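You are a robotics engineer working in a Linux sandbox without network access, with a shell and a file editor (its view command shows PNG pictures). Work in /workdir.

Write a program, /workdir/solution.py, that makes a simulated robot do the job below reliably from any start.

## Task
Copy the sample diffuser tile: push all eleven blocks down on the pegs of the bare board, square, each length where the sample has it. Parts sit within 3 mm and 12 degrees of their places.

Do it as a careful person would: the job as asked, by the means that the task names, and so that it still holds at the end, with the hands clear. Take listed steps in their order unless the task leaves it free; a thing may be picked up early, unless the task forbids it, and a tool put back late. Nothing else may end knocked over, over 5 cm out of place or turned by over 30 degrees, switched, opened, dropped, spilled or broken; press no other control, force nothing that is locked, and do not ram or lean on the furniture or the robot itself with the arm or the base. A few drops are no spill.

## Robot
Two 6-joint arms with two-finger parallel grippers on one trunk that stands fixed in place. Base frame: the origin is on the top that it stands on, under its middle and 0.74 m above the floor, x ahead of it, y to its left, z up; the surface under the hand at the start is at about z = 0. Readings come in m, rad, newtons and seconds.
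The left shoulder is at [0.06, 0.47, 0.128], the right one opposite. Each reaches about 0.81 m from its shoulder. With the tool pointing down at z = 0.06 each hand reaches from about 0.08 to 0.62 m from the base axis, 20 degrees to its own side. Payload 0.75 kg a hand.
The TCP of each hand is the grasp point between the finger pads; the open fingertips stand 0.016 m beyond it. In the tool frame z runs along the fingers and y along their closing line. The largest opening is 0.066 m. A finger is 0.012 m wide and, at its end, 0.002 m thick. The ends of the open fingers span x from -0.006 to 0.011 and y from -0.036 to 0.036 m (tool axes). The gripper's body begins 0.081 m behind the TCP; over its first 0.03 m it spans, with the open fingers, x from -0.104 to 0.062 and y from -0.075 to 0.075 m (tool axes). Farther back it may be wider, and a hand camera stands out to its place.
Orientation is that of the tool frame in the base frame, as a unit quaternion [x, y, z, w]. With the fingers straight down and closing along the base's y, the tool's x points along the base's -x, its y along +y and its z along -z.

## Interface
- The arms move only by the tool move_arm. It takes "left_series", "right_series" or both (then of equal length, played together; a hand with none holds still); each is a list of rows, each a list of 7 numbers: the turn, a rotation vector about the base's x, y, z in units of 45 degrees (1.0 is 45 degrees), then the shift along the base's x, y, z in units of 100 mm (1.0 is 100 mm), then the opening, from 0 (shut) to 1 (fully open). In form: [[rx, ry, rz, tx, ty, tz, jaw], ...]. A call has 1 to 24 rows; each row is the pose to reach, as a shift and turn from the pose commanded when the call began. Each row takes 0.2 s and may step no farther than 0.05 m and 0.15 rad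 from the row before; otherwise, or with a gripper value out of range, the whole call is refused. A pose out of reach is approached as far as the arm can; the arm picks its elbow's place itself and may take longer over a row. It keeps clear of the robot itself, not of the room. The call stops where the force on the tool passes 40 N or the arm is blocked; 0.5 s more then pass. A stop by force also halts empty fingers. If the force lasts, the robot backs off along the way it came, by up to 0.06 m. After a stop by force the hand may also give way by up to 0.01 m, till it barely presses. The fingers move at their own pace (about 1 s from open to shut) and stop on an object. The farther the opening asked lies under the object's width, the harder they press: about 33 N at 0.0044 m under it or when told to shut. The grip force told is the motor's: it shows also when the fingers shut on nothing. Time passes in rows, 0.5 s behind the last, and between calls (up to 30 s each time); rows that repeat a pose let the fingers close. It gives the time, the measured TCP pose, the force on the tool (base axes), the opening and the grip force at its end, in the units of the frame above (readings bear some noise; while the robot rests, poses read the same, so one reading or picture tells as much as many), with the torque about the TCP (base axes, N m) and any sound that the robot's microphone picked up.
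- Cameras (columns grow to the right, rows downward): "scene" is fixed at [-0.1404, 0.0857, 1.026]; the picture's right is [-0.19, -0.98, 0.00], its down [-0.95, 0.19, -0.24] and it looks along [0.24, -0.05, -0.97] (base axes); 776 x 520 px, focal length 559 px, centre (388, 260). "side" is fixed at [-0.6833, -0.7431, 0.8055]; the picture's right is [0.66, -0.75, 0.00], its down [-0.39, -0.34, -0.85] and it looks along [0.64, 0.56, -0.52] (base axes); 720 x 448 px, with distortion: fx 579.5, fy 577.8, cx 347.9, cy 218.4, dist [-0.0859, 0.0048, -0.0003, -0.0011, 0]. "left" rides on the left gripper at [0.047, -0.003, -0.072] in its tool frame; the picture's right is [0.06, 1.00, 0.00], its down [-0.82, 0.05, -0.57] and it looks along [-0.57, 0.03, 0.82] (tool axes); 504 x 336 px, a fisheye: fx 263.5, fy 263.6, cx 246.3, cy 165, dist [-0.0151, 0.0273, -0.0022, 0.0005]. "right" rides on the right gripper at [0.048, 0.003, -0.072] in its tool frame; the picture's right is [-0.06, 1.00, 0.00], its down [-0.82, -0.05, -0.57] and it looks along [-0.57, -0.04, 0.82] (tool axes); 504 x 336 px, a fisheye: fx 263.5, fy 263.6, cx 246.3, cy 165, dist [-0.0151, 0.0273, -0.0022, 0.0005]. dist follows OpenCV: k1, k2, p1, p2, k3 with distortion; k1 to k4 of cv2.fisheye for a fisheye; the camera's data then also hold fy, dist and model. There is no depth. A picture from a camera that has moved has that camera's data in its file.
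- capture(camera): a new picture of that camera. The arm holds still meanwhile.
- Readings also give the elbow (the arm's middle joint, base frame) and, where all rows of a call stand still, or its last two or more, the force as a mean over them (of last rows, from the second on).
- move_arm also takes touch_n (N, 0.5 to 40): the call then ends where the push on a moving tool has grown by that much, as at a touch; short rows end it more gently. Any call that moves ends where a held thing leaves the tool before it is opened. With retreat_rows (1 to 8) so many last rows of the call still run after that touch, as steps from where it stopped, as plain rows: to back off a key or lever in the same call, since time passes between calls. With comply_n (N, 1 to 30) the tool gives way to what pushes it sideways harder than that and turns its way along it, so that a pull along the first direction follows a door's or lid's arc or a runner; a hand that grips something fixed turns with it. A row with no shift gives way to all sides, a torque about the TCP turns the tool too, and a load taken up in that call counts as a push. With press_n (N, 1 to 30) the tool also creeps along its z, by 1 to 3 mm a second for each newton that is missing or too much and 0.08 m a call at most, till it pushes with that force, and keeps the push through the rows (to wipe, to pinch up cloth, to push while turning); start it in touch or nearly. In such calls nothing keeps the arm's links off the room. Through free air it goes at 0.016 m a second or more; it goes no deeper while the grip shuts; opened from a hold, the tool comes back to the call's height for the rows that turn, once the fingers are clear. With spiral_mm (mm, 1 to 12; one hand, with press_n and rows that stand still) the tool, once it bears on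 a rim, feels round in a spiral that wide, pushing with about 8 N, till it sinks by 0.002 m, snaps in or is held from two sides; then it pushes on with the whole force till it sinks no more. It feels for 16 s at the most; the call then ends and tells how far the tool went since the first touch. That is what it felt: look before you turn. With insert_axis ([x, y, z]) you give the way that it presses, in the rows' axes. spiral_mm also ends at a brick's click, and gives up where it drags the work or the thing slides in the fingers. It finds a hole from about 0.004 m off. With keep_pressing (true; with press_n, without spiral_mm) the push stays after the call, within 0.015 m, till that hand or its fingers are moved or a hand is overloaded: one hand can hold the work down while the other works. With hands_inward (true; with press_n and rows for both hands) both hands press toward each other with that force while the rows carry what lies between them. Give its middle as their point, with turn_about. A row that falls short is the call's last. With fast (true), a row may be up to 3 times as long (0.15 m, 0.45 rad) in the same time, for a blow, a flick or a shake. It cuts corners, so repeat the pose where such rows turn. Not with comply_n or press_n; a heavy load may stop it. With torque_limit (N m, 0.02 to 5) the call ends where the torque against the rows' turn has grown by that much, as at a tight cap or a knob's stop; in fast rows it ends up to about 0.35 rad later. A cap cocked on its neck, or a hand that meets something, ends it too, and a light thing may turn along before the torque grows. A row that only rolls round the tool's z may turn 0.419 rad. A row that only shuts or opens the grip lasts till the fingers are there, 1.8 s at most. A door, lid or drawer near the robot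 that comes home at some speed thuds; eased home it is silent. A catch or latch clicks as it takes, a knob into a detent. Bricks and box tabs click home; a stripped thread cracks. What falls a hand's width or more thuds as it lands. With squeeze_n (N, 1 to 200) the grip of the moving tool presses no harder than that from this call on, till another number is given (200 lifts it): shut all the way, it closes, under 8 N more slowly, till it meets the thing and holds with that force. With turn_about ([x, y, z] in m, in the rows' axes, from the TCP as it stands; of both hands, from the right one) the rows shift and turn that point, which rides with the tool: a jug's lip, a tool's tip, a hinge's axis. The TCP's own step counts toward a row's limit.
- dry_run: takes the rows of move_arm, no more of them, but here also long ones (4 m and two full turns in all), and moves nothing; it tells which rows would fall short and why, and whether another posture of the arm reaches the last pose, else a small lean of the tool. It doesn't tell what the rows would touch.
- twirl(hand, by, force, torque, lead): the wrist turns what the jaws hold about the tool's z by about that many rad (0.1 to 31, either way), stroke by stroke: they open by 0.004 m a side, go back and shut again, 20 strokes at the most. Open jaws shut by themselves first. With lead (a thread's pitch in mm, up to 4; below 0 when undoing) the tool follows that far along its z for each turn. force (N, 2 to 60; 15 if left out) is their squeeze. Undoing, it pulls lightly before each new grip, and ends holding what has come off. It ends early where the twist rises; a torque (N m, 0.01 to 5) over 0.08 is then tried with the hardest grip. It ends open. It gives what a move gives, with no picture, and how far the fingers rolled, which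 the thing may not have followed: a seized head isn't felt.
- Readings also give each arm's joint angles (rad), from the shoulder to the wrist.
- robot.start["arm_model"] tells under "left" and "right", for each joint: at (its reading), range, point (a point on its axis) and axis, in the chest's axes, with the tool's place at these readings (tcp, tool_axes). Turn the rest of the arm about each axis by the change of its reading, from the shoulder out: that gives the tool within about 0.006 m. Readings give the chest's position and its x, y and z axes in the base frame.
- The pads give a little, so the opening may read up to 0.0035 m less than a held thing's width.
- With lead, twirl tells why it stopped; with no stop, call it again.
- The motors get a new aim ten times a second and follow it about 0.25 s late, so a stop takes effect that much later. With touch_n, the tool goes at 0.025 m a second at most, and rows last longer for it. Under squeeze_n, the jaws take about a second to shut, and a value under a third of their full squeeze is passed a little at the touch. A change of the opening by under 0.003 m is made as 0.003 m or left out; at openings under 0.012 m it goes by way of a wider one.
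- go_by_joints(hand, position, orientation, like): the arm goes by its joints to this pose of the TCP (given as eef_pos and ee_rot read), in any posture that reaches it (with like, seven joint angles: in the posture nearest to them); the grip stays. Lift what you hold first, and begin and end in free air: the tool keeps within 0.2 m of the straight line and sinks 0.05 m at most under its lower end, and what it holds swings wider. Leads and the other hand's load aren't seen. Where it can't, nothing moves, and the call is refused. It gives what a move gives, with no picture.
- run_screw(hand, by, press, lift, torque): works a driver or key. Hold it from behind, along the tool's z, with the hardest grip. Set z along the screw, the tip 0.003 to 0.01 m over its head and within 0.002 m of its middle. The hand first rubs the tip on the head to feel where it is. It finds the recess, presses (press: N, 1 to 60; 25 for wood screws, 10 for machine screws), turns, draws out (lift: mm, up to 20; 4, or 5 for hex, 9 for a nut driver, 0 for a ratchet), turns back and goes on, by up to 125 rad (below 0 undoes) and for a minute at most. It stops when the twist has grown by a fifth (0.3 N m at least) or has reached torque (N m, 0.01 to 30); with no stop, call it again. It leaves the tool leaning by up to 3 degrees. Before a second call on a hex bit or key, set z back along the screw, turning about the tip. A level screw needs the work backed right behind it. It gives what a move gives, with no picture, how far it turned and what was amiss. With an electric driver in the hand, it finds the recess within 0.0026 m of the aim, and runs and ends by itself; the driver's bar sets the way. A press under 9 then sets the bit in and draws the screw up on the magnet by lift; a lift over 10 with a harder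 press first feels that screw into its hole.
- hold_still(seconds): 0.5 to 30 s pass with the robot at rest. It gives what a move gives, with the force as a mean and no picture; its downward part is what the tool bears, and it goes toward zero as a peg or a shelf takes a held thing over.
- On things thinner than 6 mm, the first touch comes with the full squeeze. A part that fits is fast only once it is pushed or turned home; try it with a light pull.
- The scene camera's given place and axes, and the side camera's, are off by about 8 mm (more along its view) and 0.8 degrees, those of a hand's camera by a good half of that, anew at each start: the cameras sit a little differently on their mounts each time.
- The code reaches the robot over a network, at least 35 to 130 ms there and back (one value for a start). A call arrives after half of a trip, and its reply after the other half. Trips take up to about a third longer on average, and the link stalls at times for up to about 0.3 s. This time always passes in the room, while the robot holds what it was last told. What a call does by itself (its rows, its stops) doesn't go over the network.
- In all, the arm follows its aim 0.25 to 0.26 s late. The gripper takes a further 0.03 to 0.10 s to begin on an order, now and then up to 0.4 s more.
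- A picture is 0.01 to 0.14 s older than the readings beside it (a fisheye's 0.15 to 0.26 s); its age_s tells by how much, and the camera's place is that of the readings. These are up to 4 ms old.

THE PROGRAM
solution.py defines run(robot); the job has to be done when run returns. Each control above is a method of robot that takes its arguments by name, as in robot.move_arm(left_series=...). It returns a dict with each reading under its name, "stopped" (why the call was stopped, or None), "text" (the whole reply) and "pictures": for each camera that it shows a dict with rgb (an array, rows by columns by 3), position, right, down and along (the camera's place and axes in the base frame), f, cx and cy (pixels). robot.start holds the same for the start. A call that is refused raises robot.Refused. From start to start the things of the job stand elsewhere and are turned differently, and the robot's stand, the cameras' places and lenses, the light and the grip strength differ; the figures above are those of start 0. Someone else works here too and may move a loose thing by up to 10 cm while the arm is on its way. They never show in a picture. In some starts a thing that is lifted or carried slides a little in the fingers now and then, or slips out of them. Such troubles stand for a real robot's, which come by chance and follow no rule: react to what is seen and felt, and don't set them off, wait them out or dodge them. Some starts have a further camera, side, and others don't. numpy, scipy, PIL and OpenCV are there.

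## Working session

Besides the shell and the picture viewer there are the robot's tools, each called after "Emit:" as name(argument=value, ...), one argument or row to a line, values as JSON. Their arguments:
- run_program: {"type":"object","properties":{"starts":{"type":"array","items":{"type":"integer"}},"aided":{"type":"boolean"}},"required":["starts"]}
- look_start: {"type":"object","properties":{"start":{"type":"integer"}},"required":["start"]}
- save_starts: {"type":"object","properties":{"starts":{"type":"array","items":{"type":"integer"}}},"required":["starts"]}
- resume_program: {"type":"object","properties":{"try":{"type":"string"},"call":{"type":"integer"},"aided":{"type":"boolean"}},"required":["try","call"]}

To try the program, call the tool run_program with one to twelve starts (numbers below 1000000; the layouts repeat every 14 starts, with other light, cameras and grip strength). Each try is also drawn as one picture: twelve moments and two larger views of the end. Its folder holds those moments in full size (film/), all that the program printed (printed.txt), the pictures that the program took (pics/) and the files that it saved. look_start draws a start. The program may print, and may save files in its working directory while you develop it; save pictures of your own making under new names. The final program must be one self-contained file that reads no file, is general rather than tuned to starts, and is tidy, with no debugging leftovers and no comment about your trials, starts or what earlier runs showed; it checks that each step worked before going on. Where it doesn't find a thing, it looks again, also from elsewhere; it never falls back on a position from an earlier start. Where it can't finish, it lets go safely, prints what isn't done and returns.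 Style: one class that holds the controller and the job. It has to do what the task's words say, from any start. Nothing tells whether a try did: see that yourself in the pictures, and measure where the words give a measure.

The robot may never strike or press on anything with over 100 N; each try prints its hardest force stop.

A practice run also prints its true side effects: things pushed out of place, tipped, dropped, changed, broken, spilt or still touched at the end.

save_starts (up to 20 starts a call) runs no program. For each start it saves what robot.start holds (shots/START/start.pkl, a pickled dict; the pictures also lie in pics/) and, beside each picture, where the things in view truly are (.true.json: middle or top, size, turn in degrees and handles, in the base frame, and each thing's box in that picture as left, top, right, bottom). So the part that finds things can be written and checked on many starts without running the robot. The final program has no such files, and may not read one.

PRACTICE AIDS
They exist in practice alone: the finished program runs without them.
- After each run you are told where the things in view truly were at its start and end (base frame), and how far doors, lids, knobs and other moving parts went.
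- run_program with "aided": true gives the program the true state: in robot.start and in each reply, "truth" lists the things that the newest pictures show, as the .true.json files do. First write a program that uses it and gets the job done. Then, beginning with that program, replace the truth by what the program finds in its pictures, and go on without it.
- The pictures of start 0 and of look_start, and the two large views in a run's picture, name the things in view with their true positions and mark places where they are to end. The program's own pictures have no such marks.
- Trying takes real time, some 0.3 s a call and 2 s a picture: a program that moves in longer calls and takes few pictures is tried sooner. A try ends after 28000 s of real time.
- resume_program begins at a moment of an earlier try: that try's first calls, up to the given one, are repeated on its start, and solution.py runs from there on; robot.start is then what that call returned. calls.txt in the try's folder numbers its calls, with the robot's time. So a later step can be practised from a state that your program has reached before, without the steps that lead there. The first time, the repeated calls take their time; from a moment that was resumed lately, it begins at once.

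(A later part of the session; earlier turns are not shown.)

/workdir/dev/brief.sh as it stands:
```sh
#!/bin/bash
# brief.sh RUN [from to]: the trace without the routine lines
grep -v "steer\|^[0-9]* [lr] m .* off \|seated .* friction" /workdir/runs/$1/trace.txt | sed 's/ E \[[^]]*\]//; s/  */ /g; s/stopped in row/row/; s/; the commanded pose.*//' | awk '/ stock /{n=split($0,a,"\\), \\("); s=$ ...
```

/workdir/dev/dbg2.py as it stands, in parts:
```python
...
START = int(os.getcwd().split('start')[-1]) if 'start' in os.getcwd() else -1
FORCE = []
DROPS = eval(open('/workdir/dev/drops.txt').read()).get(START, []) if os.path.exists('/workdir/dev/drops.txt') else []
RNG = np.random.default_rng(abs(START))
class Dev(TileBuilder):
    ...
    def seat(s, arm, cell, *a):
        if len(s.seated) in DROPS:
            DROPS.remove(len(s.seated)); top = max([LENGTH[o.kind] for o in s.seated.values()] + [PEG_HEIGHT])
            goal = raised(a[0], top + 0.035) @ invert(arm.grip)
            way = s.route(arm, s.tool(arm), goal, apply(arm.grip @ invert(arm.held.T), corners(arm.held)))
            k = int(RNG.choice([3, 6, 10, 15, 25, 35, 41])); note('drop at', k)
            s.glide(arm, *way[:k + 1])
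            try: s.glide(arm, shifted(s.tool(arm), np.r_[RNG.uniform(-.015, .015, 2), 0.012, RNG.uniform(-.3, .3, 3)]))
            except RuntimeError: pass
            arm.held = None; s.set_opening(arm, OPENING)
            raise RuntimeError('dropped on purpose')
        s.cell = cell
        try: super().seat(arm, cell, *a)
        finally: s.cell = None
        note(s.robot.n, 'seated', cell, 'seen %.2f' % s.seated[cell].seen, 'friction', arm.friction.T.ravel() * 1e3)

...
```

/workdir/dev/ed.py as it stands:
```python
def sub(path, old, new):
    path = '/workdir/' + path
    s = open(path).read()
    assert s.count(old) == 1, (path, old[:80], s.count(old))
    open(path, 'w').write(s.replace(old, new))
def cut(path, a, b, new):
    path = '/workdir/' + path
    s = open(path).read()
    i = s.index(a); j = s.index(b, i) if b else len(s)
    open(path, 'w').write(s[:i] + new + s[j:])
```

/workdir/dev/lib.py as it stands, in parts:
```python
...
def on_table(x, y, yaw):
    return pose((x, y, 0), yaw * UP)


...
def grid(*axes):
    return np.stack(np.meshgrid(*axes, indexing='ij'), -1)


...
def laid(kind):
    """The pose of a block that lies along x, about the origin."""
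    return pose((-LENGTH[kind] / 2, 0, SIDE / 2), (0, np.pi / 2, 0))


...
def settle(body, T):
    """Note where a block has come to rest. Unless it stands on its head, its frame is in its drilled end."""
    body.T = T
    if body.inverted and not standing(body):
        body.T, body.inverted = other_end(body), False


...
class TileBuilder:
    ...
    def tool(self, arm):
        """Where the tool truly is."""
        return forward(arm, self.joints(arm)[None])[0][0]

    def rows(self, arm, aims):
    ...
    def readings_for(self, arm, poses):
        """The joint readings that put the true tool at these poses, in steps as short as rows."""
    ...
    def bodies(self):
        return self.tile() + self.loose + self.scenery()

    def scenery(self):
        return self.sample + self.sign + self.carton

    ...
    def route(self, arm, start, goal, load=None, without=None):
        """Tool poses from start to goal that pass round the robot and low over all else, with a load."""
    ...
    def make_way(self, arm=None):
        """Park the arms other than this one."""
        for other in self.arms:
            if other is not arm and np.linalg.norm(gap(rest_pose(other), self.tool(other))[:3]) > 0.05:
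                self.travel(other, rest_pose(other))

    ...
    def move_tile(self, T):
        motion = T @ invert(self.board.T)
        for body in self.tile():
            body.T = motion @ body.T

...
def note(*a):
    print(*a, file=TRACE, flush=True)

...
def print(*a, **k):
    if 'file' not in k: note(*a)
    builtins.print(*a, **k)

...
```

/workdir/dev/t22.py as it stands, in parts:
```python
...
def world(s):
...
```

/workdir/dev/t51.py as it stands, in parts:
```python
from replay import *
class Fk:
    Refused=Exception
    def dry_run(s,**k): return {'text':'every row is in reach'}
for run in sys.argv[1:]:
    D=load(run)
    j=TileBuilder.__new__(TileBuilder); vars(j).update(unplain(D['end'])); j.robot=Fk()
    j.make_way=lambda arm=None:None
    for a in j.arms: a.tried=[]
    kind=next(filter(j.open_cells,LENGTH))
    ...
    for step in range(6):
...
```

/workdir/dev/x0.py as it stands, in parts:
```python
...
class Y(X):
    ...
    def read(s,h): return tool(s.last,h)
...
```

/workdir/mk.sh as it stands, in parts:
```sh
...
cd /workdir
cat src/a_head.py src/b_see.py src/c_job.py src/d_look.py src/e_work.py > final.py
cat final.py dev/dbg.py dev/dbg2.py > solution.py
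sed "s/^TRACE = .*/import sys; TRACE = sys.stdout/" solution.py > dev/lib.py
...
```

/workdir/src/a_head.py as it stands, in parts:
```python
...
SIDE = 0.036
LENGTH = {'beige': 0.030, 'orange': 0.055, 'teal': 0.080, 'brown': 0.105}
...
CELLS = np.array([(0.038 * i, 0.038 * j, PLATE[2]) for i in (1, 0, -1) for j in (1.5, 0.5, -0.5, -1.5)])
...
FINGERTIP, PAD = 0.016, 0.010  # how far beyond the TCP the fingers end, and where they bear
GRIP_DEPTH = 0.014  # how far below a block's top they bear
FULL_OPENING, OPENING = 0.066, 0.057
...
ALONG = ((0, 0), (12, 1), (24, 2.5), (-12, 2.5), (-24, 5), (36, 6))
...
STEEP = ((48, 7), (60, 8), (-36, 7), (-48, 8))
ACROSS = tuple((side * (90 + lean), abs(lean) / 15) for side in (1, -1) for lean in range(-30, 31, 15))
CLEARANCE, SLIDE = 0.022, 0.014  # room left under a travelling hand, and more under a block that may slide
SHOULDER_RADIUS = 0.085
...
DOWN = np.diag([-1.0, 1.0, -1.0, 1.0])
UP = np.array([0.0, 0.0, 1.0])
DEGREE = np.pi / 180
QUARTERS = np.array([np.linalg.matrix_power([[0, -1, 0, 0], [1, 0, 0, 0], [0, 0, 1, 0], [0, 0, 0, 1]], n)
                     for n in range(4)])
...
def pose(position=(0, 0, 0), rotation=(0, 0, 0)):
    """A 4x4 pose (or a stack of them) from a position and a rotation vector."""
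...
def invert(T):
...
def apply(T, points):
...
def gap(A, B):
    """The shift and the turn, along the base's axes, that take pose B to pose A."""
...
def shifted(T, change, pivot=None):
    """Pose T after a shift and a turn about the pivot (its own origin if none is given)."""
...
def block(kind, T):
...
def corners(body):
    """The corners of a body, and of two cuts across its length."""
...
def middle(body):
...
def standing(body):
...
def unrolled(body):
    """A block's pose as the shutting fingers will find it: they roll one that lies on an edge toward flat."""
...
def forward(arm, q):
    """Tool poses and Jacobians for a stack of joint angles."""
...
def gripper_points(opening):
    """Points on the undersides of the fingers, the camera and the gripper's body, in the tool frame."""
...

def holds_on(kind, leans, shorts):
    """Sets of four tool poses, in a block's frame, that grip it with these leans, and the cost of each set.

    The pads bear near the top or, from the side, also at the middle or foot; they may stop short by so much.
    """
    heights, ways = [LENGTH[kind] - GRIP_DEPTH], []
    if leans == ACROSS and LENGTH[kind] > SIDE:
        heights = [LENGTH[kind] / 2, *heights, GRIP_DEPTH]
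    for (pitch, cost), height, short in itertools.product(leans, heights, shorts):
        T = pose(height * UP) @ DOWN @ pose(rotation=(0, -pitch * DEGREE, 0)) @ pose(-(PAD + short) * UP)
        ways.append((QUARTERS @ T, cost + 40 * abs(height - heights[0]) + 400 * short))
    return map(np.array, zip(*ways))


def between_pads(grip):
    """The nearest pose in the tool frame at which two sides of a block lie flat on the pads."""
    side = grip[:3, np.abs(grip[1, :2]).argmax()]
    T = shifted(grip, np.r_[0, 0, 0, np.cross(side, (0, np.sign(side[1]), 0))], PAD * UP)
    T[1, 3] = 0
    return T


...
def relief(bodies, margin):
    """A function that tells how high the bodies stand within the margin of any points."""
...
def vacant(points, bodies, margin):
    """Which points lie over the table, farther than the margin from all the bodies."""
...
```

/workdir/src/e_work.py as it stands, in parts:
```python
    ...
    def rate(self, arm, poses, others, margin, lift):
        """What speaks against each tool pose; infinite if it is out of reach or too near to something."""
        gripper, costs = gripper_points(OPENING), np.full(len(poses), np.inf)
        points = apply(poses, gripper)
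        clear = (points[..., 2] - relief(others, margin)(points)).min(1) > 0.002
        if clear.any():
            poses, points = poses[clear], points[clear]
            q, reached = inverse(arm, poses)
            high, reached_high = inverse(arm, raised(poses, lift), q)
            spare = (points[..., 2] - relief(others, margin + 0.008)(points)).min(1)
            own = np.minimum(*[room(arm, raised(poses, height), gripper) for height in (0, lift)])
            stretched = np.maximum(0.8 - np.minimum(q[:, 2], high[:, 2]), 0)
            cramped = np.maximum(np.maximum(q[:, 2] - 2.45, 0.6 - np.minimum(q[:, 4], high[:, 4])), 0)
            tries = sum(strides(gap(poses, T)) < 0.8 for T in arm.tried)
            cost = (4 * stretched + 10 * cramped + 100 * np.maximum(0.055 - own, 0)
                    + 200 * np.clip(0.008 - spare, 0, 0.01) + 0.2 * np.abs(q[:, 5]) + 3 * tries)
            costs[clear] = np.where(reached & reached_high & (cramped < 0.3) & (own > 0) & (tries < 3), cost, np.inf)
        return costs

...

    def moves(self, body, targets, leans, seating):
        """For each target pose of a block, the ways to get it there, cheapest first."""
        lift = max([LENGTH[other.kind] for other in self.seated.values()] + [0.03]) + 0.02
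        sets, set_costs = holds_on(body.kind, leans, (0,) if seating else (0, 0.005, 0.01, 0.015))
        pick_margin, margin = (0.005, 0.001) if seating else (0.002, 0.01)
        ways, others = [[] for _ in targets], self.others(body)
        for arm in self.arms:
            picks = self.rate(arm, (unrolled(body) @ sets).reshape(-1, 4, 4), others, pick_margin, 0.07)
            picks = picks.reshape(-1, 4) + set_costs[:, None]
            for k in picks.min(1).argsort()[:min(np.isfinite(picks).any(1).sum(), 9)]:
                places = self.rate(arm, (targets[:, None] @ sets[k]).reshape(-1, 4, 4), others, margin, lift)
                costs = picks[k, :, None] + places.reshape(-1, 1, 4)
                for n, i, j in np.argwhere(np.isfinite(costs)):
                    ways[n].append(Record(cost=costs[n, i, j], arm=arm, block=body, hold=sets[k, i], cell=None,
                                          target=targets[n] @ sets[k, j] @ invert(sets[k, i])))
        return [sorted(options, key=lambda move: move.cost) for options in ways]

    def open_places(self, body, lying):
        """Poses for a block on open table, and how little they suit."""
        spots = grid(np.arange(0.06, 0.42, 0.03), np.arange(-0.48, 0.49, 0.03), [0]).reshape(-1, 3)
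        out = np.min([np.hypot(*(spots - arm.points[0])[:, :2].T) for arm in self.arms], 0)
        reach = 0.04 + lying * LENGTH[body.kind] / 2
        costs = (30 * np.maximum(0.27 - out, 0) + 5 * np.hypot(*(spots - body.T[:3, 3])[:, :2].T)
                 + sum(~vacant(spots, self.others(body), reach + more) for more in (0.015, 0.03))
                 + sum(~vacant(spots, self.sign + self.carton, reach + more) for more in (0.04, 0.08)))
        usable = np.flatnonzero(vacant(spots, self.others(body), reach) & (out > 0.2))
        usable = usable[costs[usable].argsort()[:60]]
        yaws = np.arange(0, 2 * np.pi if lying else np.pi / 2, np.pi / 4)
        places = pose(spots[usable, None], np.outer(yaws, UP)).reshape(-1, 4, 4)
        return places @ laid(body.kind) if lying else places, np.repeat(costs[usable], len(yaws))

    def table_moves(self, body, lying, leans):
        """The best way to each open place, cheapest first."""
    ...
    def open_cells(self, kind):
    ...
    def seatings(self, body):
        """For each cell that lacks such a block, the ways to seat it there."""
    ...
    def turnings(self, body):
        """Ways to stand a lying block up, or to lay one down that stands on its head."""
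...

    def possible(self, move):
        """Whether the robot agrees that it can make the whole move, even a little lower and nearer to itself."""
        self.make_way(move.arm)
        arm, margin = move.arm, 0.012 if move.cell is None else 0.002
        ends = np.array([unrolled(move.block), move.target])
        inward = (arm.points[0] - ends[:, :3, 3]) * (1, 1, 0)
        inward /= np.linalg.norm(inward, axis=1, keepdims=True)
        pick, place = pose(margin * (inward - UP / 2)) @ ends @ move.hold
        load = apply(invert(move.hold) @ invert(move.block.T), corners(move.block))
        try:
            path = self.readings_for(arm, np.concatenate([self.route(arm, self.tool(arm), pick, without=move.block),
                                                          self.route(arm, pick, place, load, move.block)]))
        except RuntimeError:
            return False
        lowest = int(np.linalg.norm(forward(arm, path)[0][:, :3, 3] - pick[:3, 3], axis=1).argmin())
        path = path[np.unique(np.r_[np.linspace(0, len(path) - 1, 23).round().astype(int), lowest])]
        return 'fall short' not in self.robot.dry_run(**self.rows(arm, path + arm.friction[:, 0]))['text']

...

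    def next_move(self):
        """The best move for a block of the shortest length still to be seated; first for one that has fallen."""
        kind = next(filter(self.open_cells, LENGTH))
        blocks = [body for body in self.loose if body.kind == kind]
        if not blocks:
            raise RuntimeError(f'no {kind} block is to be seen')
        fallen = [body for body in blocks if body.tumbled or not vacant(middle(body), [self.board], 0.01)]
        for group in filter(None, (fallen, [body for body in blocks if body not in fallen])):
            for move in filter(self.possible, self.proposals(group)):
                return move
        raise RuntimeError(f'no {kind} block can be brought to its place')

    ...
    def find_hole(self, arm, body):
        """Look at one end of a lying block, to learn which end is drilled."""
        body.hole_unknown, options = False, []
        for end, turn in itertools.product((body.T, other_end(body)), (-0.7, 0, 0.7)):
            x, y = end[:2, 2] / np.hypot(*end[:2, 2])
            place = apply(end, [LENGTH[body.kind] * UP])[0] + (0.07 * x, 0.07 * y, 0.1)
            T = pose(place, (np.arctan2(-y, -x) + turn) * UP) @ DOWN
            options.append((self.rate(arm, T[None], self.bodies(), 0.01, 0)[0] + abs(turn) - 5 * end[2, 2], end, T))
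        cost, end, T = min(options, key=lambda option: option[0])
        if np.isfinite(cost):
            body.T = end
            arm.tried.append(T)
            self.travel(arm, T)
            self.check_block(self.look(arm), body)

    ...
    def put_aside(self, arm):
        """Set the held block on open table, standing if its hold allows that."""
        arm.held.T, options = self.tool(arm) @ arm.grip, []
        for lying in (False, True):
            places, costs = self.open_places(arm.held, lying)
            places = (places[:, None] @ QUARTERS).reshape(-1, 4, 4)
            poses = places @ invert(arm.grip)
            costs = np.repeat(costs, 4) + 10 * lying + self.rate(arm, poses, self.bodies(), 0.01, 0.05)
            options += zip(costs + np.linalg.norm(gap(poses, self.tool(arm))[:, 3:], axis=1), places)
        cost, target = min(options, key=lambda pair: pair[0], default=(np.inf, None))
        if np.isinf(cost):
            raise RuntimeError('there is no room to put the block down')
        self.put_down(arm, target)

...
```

```bash
cd /workdir && cat > tmp/e4.py <<'EOF'
import sys; sys.path.insert(0,'/workdir/dev')
from ed import *
sub('src/a_head.py','''CLEARANCE, SLIDE =''','''# Looser holds, to free a block: how far the pads stop short, and a sideways lean that tips the block up.
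LOOSER = ((0, 0), (0.005, 0), (0.01, 0), (0.015, 0), (0.007, -12), (0.007, 12), (0.007, -24), (0.007, 24))
CLEARANCE, SLIDE =''')
cut('src/a_head.py','def holds_on(','def between_pads(','''def holds_on(kind, leans):
    """Sets of four tool poses, in a block's frame, that grip it with these leans, and the cost of each set.

    The pads bear near the top or, from the side, also at the middle or the foot.
    """
    heights, ways = [LENGTH[kind] - GRIP_DEPTH], []
    if leans == ACROSS and LENGTH[kind] > SIDE:
        heights = [LENGTH[kind] / 2, *heights, GRIP_DEPTH]
    for (pitch, cost), height in itertools.product(leans, heights):
        T = pose(height * UP) @ DOWN @ pose(rotation=(0, -pitch * DEGREE, 0)) @ pose(-PAD * UP)
        ways.append((QUARTERS @ T, cost + 40 * abs(height - heights[0])))
    return map(np.array, zip(*ways))


''')
cut('src/e_work.py','    def moves(self','    def open_places(','''    def moves(self, body, targets, leans, seating):
        """For each target pose of a block, the ways to get it there, cheapest first."""
        lift = max([LENGTH[other.kind] for other in self.seated.values()] + [0.03]) + 0.02
        sets, set_costs = holds_on(body.kind, leans)
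        shorts, tips = np.transpose(LOOSER[:1] if seating else LOOSER)
        holds = sets[:, :, None] @ pose(PAD * UP, np.outer(tips, (DEGREE, 0, 0))) @ pose(np.outer(-PAD - shorts, UP))
        pick_margin, margin = (0.005, 0.001) if seating else (0.002, 0.01)
        ways, others = [[] for _ in targets], self.others(body)
        for arm in self.arms:
            picks = self.rate(arm, unrolled(body) @ holds, others, pick_margin, 0.07) + 400 * shorts + abs(tips) / 8
            picks, looser = picks.min(2) + set_costs[:, None], picks.argmin(2)
            for k in picks.min(1).argsort()[:min(np.isfinite(picks).any(1).sum(), 9)]:
                ends = targets[:, None] @ sets[k]
                costs = picks[k, :, None] + self.rate(arm, ends, others, margin, lift)[:, None]
                for n, i, j in np.argwhere(np.isfinite(costs)):
                    ways[n].append(Record(cost=costs[n, i, j], arm=arm, block=body, hold=holds[k, i, looser[k, i]],
                                          cell=None, end=ends[n, j], target=ends[n, j] @ invert(sets[k, i])))
        return [sorted(options, key=lambda move: move.cost) for options in ways]

''')
sub('src/e_work.py','''        gripper, costs = gripper_points(OPENING), np.full(len(poses), np.inf)
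        points = apply(poses, gripper)
        clear = (points[..., 2] - relief(others, margin)(points)).min(1) > 0.002
''','''        gripper, costs = gripper_points(OPENING), np.full(poses.shape[:-2], np.inf)
        points = apply(poses, gripper)
        clear = (points[..., 2] - relief(others, margin)(points)).min(-1) > 0.002
''')
cut('src/e_work.py','    def possible(self','    def next_move(','''    def shifts(self, body):
        """Ways to set a block elsewhere, standing or lying as it does now."""
        return self.table_moves(body, not standing(body), ALONG + STEEP if standing(body) else ACROSS)

    def possible(self, move):
        """Whether the robot agrees that it can make the whole move, even a little lower and nearer to itself."""
        self.make_way(move.arm)
        arm, margin = move.arm, 0.012 if move.cell is None else 0.002
        ends = np.array([unrolled(move.block) @ move.hold, move.end])
        inward = (arm.points[0] - ends[:, :3, 3]) * (1, 1, 0)
        pick, place = pose(margin * (inward / np.linalg.norm(inward, axis=1, keepdims=True) - UP / 2)) @ ends
        load = apply(invert(move.hold) @ invert(move.block.T), corners(move.block))
        try:
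            path = self.readings_for(arm, np.concatenate([self.route(arm, self.tool(arm), pick, without=move.block),
                                                          self.route(arm, pick, place, load, move.block)]))
        except RuntimeError:
            return False
        lowest = int(np.linalg.norm(forward(arm, path)[0][:, :3, 3] - pick[:3, 3], axis=1).argmin())
        path = path[np.unique(np.r_[np.linspace(0, len(path) - 1, 23).round().astype(int), lowest])]
        return 'fall short' not in self.robot.dry_run(**self.rows(arm, path + arm.friction[:, 0]))['text']

    def helps(self, move):
        """Whether the block could be seated or turned from where this move leaves it."""
        body, here = move.block, move.block.T
        body.T = move.target
        sequels = sum((ways[:2] for ways in self.seatings(body)), []) + self.turnings(body)[:4]
        helpful = any(map(self.possible, sequels))
        body.T = here
        return helpful

    def clearings(self, body):
        """Moves that take other blocks away from this one and from its cells, the nearest first."""
        spots = np.vstack([middle(body), apply(self.board.T, CELLS[self.open_cells(body.kind)])])

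        def distance(T):
            return np.linalg.norm((spots - T[:3, 3])[:, :2], axis=1).min()

        for other in sorted(self.loose, key=lambda other: distance(other.T)):
            if other is not body and distance(other.T) < 0.14:
                yield from [move for move in self.shifts(other) if distance(move.target) > 0.15][:20]

    def proposals(self, blocks):
        """Moves that seat one of these blocks, then those that turn one, then those that make either possible."""
        ways = [self.seatings(body) for body in blocks]
        for _ in range(60):
            costs = np.array([[options[0].cost if options else 99 for options in row] for row in ways])
            i, j = min(zip(*linear_sum_assignment(costs)), key=lambda pair: costs[pair])
            if ways[i][j]:
                yield ways[i][j].pop(0)
        for body in blocks:
            yield from self.turnings(body)[:20]
        for body in blocks:
            yield from filter(self.helps, filter(self.possible, self.shifts(body)[:100]))
        for body in blocks:
            yield from self.clearings(body)

''')
sub('src/e_work.py','''            places = (places[:, None] @ QUARTERS).reshape(-1, 4, 4)
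''','''            places = (places[:, None] @ QUARTERS).reshape(-1, 4, 4)
''')
sub('src/e_work.py','self.rate(arm, T[None], self.bodies(), 0.01, 0)[0] + abs(turn)','self.rate(arm, T[None], self.bodies(), 0.01, 0)[0] + abs(turn)')
sub('dev/dbg2.py',"RNG = np.random","SHIFTS = eval(open('/workdir/dev/shifts.txt').read()).get(START, []) if os.path.exists('/workdir/dev/shifts.txt') else []\nRNG = np.random")
sub('dev/dbg2.py',"RNG.choice([3, 6, 10, 15, 25, 35, 41])","RNG.choice([1, 2, 3, 4, 6, 10, 15, 25])")
sub('dev/dbg2.py',"""        s.cell = cell
        try: super().seat""","""        if len(s.seated) in SHIFTS:
            SHIFTS.remove(len(s.seated)); old = s.board.T
            for _ in range(200):
                r, w = RNG.uniform(.015, .1), RNG.uniform(0, 6.3)
                s.move_tile(shifted(old, np.r_[r * np.cos(w), r * np.sin(w), 0, 0, 0, RNG.uniform(-.3, .3)]))
                t = s.board.T @ invert(old) @ a[0]
                if vacant(apply(s.board.T, CELLS), s.loose + s.scenery(), 0.035).all() and np.isfinite(s.rate(arm, (t @ invert(arm.grip))[None], s.bodies(), .001, .05)[0]):
                    a = (t,); note('shift', gap(s.board.T, old) * U); break
                s.move_tile(old)
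        s.cell = cell
        try: super().seat""")
EOF
python3 tmp/e4.py && ./mk.sh && cd dev && python3 t51.py 031_start6 031_start8 029_start33 029_start42
```

```text
031_start6 [('orange', array([ 295., -220.,   18.]), array([ 0.3, -1. ,  0. ]), False)]
   right orange [ 295. -220.   18.] cell None cost 9.4 lean 24 pad [-6. -3. 28.] to [300. -87.  18.] [0. 1. 0.] 3.2s
   right orange [300. -60.  18.] cell None cost 6.8 lean 42 pad [-5.  3. 45.] to [330. -60.   0.] [ 0. -0.  1.] 1.0s
   right orange [330. -60.  28.] cell 8 cost 2.9 lean 0 pad [ 0.  0. 41.] to [109. -25.  18.] [0. 0. 1.] 0.3s
031_start8 [('beige', array([  94., -326.,   18.]), array([ 0.8, -0.6, -0. ]), False)]
   right beige [  94. -326.   18.] cell None cost 10.6 lean 30 pad [ 0.  0. 16.] to [ 379. -491.   18.] [0.7 0.7 0. ] 9.3s
   right beige [ 390. -480.   18.] cell None cost 6.9 lean 42 pad [-5. -3. 20.] to [ 390. -480.    0.] [0. 0. 1.] 0.9s
   right beige [ 390. -480.   15.] cell 9 cost 4.9 lean 0 pad [ 0.  0. 16.] to [115. -44.  18.] [ 0. -0.  1.] 0.3s
029_start33 [('beige', array([135., -38.,  40.]), array([ 0.4, -0.1,  0.9]), True)]
   right beige [135. -38.  40.] cell None cost 11.8 lean 50 pad [-11.   0.  27.] to [ 315. -480.   18.] [1. 0. 0.] 1.5s
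   right beige [ 330. -480.   18.] cell None cost 11.3 lean 42 pad [-5.  3. 20.] to [ 360. -480.    0.] [0. 0. 1.] 1.0s
   right beige [ 360. -480.   15.] cell 9 cost 4.6 lean 0 pad [ 0.  0. 16.] to [119. -32.  18.] [0. 0. 1.] 0.3s
029_start42 [('beige', array([125.,  36.,  39.]), array([-0.5, -0.2,  0.8]), False)]
   left beige [125.  36.  39.] cell None cost 9.0 lean 8 pad [ 3.  0. 22.] to [270. 120.   0.] [0. 0. 1.] 1.9s
   left beige [270. 120.  15.] cell 4 cost 3.8 lean 0 pad [ 0.  0. 16.] to [136.  41.  18.] [0. 0. 1.] 0.3s
```

```bash
cd /workdir && sed -i 's|+ 400 \* shorts + abs(tips) / 8|+ 400 * shorts + abs(tips) / 4|' src/e_work.py && ./mk.sh && cd dev && cat > t64.py <<'EOF'
from t22 import *
import copy
def case(seed):
    rng=np.random.default_rng(seed); j=world(seed%14); j.make_way=lambda arm=None:None
    for k in range(rng.integers(0,11)):
        m=j.next_move(); m.block.T=m.target; j.loose.remove(m.block);j.seated[m.cell]=m.block;j.board.pegs.remove(m.cell)
    m=j.next_move(); b=m.block; a,z=b.T[:3,3].copy(),m.target[:3,3]
    for _ in range(500):
        p=a+(z-a)*rng.uniform(0,.7)**2/.7+rng.normal(0,.05,3); u=rng.uniform()
        T=on_table(p[0],p[1],rng.uniform(0,6.3)); b.T=T@laid(b.kind) if u<.85 else T; b.inverted=u>.93
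        pts=apply(b.T,grid(*map(np.linspace,b.low,b.high,(3,3,8))).reshape(-1,3))
        if vacant(pts,j.others(b),0.002).all() and np.hypot(*pts[:,:2].T).min()>.04 and min(np.hypot(*(pts-x.points[0])[:,:2].T).min() for x in j.arms)>.1: break
    txt='%d %s %s ax %s inv %d seated %d:'%(seed,b.kind,(middle(b)*1e3).round()[:2],b.T[:3,2].round(1),b.inverted,len(j.seated)); t=time.time(); kind=b.kind; ok=False
    for step in range(12):
        try: m=j.next_move()
        except RuntimeError as e: txt+=' STUCK'; break
        tip=np.degrees(np.arcsin(abs(m.hold[2,1])+0)) if 0 else np.degrees(np.arccos(min(1,np.abs(m.hold[:2,1]).max())))
        txt+=' %s%s%s%.0f'%(m.arm.name[0],'' if m.block is b else '('+m.block.kind[:2]+')','S' if m.cell is not None else 'T' if standing(m.block)!=(m.target[2,2]>.7) else 'M',m.cost)+('t%.0f'%tip if tip>1 else '')
        settle(m.block,m.target)
        if m.cell is not None:
            j.loose.remove(m.block);j.seated[m.cell]=m.block;j.board.pegs.remove(m.cell)
            if not j.open_cells(kind): ok=True; break
    return ok,txt+' %.0fs'%(time.time()-t)
if __name__=='__main__':
    from multiprocessing import Pool
    cv2.setNumThreads(1)
    seeds=range(int(sys.argv[1]),int(sys.argv[2])) if sys.argv[1]!='-' else list(map(int,sys.argv[2:]))
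    with Pool(2) as p:
        for ok,txt in p.imap_unordered(case,seeds): builtins.print('ok  ' if ok else 'FAIL',txt,flush=True)
EOF
export OMP_NUM_THREADS=1 OPENBLAS_NUM_THREADS=1; nohup python3 t64.py 0 200 > ../tmp/t64.txt 2>&1 &
sleep 560; grep -c ok ../tmp/t64.txt; grep -v ^ok ../tmp/t64.txt; head -30 ../tmp/t64.txt
```

```text
185
ok   1 orange [ 2. 94.] ax [-0.5  0.9  0. ] inv 0 seated 5: lT2 lS3 2s
ok   0 brown [ 145. -145.] ax [0. 0. 1.] inv 0 seated 9: rS0 l(br)S5 1s
ok   2 brown [141. 215.] ax [-0.9  0.4  0. ] inv 0 seated 9: r(br)S1 lT3 lS0 2s
ok   3 teal [  28. -145.] ax [-1.   0.1  0. ] inv 0 seated 8: rT3 rS0 2s
ok   4 teal [  12. -221.] ax [-1.  0.  0.] inv 0 seated 7: r(te)S0 rT1 rS0 2s
ok   5 teal [ 146. -241.] ax [-0.4 -0.9  0. ] inv 0 seated 7: r(te)S1 rT13t12 rS1 2s
ok   7 brown [153. 133.] ax [-0.7 -0.7  0. ] inv 0 seated 10: lT13t12 lS1 1s
ok   6 orange [  93. -236.] ax [-0.4 -0.9  0. ] inv 0 seated 4: l(or)S2 r(te)M0 rT14t12 rS4 5s
ok   9 orange [  27. -231.] ax [0. 0. 1.] inv 0 seated 4: rS0 l(or)S2 1s
ok   8 teal [  64. -198.] ax [-0.8 -0.6  0. ] inv 0 seated 7: r(te)S2 rT2 rS1 2s
ok   10 teal [ 119. -224.] ax [-0.4 -0.9  0. ] inv 0 seated 8: rT11t12 rS1 1s
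ok   11 beige [ 253. -305.] ax [0. 0. 1.] inv 0 seated 1: l(be)S4 r(be)S6 rM7 rS4 3s
ok   12 teal [ 121. -193.] ax [0.8 0.6 0. ] inv 0 seated 6: l(te)S0 r(te)S3 rT5 rS2 2s
ok   14 beige [271. 138.] ax [-0.6 -0.8  0. ] inv 0 seated 1: r(be)S4 r(be)S6 lT6 lS4 2s
ok   13 brown [260. -80.] ax [0. 0. 1.] inv 1 seated 9: l(br)S5 rT1 rT1 rS0 5s
ok   16 orange [ 89. 168.] ax [ 0.7 -0.7  0. ] inv 0 seated 5: lT3 lS2 1s
ok   15 brown [283. -81.] ax [0. 0. 1.] inv 1 seated 10: lT2 lT1 lS3 4s
ok   17 teal [ -23. -180.] ax [-0.9  0.4  0. ] inv 0 seated 8: rT1 rS0 2s
ok   18 brown [ 292. -216.] ax [-0.6 -0.8  0. ] inv 0 seated 9: l(br)S1 rT8t12 rS0 2s
ok   19 teal [273. 162.] ax [-0.8  0.5  0. ] inv 0 seated 6: r(te)S0 r(te)S1 lT9 rS3 3s
ok   21 beige [ 39. 312.] ax [0. 0. 1.] inv 1 seated 3: lT3 lT2 lS4 3s
ok   22 teal [ -34. -157.] ax [0. 0. 1.] inv 1 seated 8: rT1 lT1 lS2 4s
ok   20 brown [ 365. -142.] ax [0.8 0.6 0. ] inv 0 seated 9: l(br)S4 rM2 rT2 rS0 10s
ok   23 beige [138. 259.] ax [0.9 0.4 0. ] inv 0 seated 0: l(be)S2 r(be)S3 r(be)S4 lT1 lS5 3s
ok   24 orange [  83. -293.] ax [ 0.7 -0.7  0. ] inv 0 seated 4: l(or)S3 rT16t12 rS2 2s
ok   25 orange [97. 98.] ax [ 1. -0.  0.] inv 0 seated 5: lT9t12 lS3 1s
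ok   26 brown [172. 234.] ax [-0.7 -0.8  0. ] inv 0 seated 9: r(br)S0 lT1 lS3 2s
ok   27 beige [ 298. -313.] ax [1.  0.1 0. ] inv 0 seated 0: r(be)S3 l(be)S5 l(be)S7 rM4 rT6 rS5 7s
ok   28 teal [  89. -277.] ax [-0.7 -0.7  0. ] inv 0 seated 7: r(te)S0 rT16t24 rS1 2s
ok   30 beige [  34. -227.] ax [0. 0. 1.] inv 0 seated 1: rS5 r(be)S6 l(be)S11 1s
```

```bash
cd /workdir && dev/brief.sh 031_start5 | grep -v "pick err" | cut -c1-150 | sed -n 8,140p | grep -v "gripped\| b0\.[0-9]* F"
```

```text
20 stock 11: 'or', 540, -370, 27)]
Trouble: the beige block is not as it was
23 stock 12: 'be', 103, 257, 15)]
== move left beige [102.58 256.56] cell 4 cost 4.2 pitch 0 0.8s
== move right beige [ 228.72 -268.7 ] cell 11 cost 4.4 pitch 12 0.6s
drop at 25
Trouble: dropped on purpose
57 stock 10: 'or', 543, -372, 28)]
59 stock 11: 'be*', 134, -97, 38)]
== move right beige [ 137.6 -102.36] cell 11 cost 8.4 pitch 24 0.3s
Trouble: the beige block is the wrong way round
65 stock 11: 'be*', 133, -96, 38)]
== move right beige [ 136.47 -100.27] cell None cost 2.1 pitch 55 1.9s
 target [340.61 -40.61 18. ] axis [-0.71 0.71 0. ]
75 r m 0.98/123 b0.98 held 0.99 foot [11.4 -0.11 18.14] low 38.5 F [-1. -5. -0.] 0.1s
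77 r m 0.85/60 b0.27 held 1.00 foot [11.49 -0.18 18.11] low 7.1 F [1. 1. 2.] 0.2s
== move right beige [ 129.02 -297.64] cell 1 cost 6.9 pitch 0 0.5s
== move left beige [114.05 324.54] cell 9 cost 8.3 pitch 24 0.5s
== move right beige [319.27 -22.05] cell None cost 0.3 pitch 90 4.0s
 target [340.61 -19.39 18. ] axis [-0.71 -0.71 0. ]
147 r m 1.00/58 b1.00 held 0.95 foot [-15.59 -0.19 6.97] low 39.7 F [-0. -2. 1.] 0.1s
149 r m 1.00/47 b1.00 held 0.99 foot [-15.6 -0.21 6.98] low 14.5 F [ 1. -0. 0.] 0.1s
153 r m 0.99/188 b1.00 F [ 1. 0. -2.] 0.1s
== move right beige [339.93 -16.54] cell None cost 3.6 pitch 55 1.0s
 target [360. -60. 0.] axis [ 0. -0. 1.]
166 r m 0.96/68 b0.00 held 0.98 foot [12.59 -0.32 19.15] low 30.5 F [-2. -3. 1.] 0.1s
168 r m 0.98/51 b0.00 held 0.93 foot [13.65 -0.34 19.37] low 5.8 F [1. 0. 0.] 0.1s
== move right beige [359.98 -61.67] cell 11 cost 3.7 pitch 12 0.4s
drop at 35
Trouble: dropped on purpose
190 stock 9: 'be', 21, -113, 15)]
== move right beige [ 20.84 -112.67] cell 11 cost 11.4 pitch 12 0.3s
194 stock 9: 'be-', 22, -110, 18)]
Trouble: the beige block is not as it was
198 stock 9: 'be-', 23, -110, 18)]
== move right beige [ 10.81 -119.47] cell None cost 6.5 pitch 90 5.1s
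 target [300. -45. 18.] axis [0. 1. 0.]
== move right beige [ 34.02 -100.49] cell None cost 6.5 pitch 90 4.6s
 target [310.61 -19.39 18. ] axis [-0.71 -0.71 0. ]
213 r m 0.94/121 b0.94 held 0.98 foot [-15.87 -0.21 9.8 ] low 31.5 F [-2. -2. -0.] 0.1s
215 r m 1.00/111 b1.00 held 0.98 foot [-15.88 -0.33 9.87] low 11.2 F [-1. -1. 1.] 0.1s
== move right beige [312.24 -18.56] cell None cost 5.3 pitch 55 0.9s
 target [270. -60. 0.] axis [-0. 0. 1.]
230 r m 0.96/522 b0.93 held 0.94 foot [12.6 -0.44 17.65] low 33.4 F [-3. -2. 0.] 0.2s
232 r m 0.94/315 b0.88 held 0.97 foot [12.83 -0.38 17.95] low 7.6 F [-0. -1. 1.] 0.2s
== move right beige [269.6 -57.38] cell 11 cost 3.9 pitch 0 0.4s
Trouble: the beige block is the wrong way round
243 stock 9: 'be', 269, -57, 15)]
== move right beige [269.49 -56.51] cell None cost 1.1 pitch 45 2.4s
 target [ 229.39 -319.39 18. ] axis [ 0.71 -0.71 0. ]
255 r m 0.94/164 b0.00 held 0.89 foot [ 9.88 -0.52 18.59] low 36.5 F [-1. 0. 1.] 0.1s
257 r m 0.99/80 b0.00 held 0.87 foot [ 9.89 -0.52 18.46] low 10.6 F [ 0. -1. 1.] 0.1s
== move right beige [ 250.81 -340.21] cell None cost 0.9 pitch 90 5.9s
 target [ 300. -345. 18.] axis [-0. -1. 0.]
273 r m 0.93/92 b0.07 held 0.98 foot [-17.57 -0.19 8.24] low 36.3 F [-3. -1. 1.] 0.1s
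275 r m 0.90/67 b0.10 held 1.00 foot [-17.54 -0.21 8.2 ] low 10.6 F [ 1. -1. 0.] 0.1s
== move right beige [ 299.34 -343.36] cell None cost 1.1 pitch 55 1.1s
 target [ 330. -480. 0.] axis [0. 0. 1.]
291 r m 0.62/248 b0.50 held 0.97 foot [13.61 -0.32 18.42] low 29.9 F [-0. 0. 0.] 0.3s
293 r m 0.67/163 b0.13 held 0.97 foot [13.5 -0.32 18.4 ] low 10.2 F [ 0. -0. 1.] 0.2s
== move right beige [ 329.68 -478.75] cell 11 cost 3.6 pitch 0 0.3s
== move right orange [ 190.51 -218.72] cell 3 cost 0.3 pitch 0 0.5s
== move left orange [-32.52 124.56] cell 8 cost 4.5 pitch 12 0.4s
drop at 35
364 move_arm ['heard: thud']
Trouble: dropped on purpose
367 stock 6: 'or', 543, -378, 28)]
== move right orange [ 542.71 -378.11] cell None cost 9.3 pitch 36 1.7s
 target [ 330. -480. -0.] axis [0. 0. 1.]
372 stock 5: 'te', 118, -228, 40)]
Trouble: the orange block is not as it was
375 stock 6: 'or-', -21, 283, 18)]
== move left orange [-24.22 255.29] cell None cost 1.1 pitch 105 4.3s
 target [ 40.55 220.55 18. ] axis [0.71 0.71 0. ]
== move left orange [-18.25 310.46] cell None cost 0.5 pitch 55 1.5s
 target [ 60. 180. 0.] axis [0. 0. 1.]
392 l m 0.88/328 b0.87 held 1.00 foot [33.51 0.4 32.58] low 27.0 F [ 0. -0. 0.] 0.2s
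394 l m 0.85/310 b0.85 held 1.00 foot [33.45 0.4 32.57] low 11.6 F [-1. -1. 1.] 0.1s
== move left orange [ 60.66 178.67] cell 8 cost 2.2 pitch 12 0.3s
== move left teal [254.71 180.24] cell 0 cost 0.1 pitch 0 0.9s
== move right teal [ 115.74 -222.75] cell 10 cost 0.3 pitch 0 0.5s
drop at 6
Trouble: dropped on purpose
472 stock 4: 'te-', 178, -252, 18)]
== move right teal [ -2.48 -141.84] cell 7 cost 1.2 pitch 0 0.3s
== move right teal [ 143.11 -235.91] cell None cost 2.6 pitch 55 1.5s
 target [ 120. -210. 0.] axis [0. 0. 1.]
Trouble: the teal block is the wrong way round
508 stock 3: 'te-', 179, -252, 18)]
== move right teal [ 143.32 -234.6 ] cell None cost 2.6 pitch 55 1.5s
 target [ 120. -210. 0.] axis [0. 0. 1.]
```

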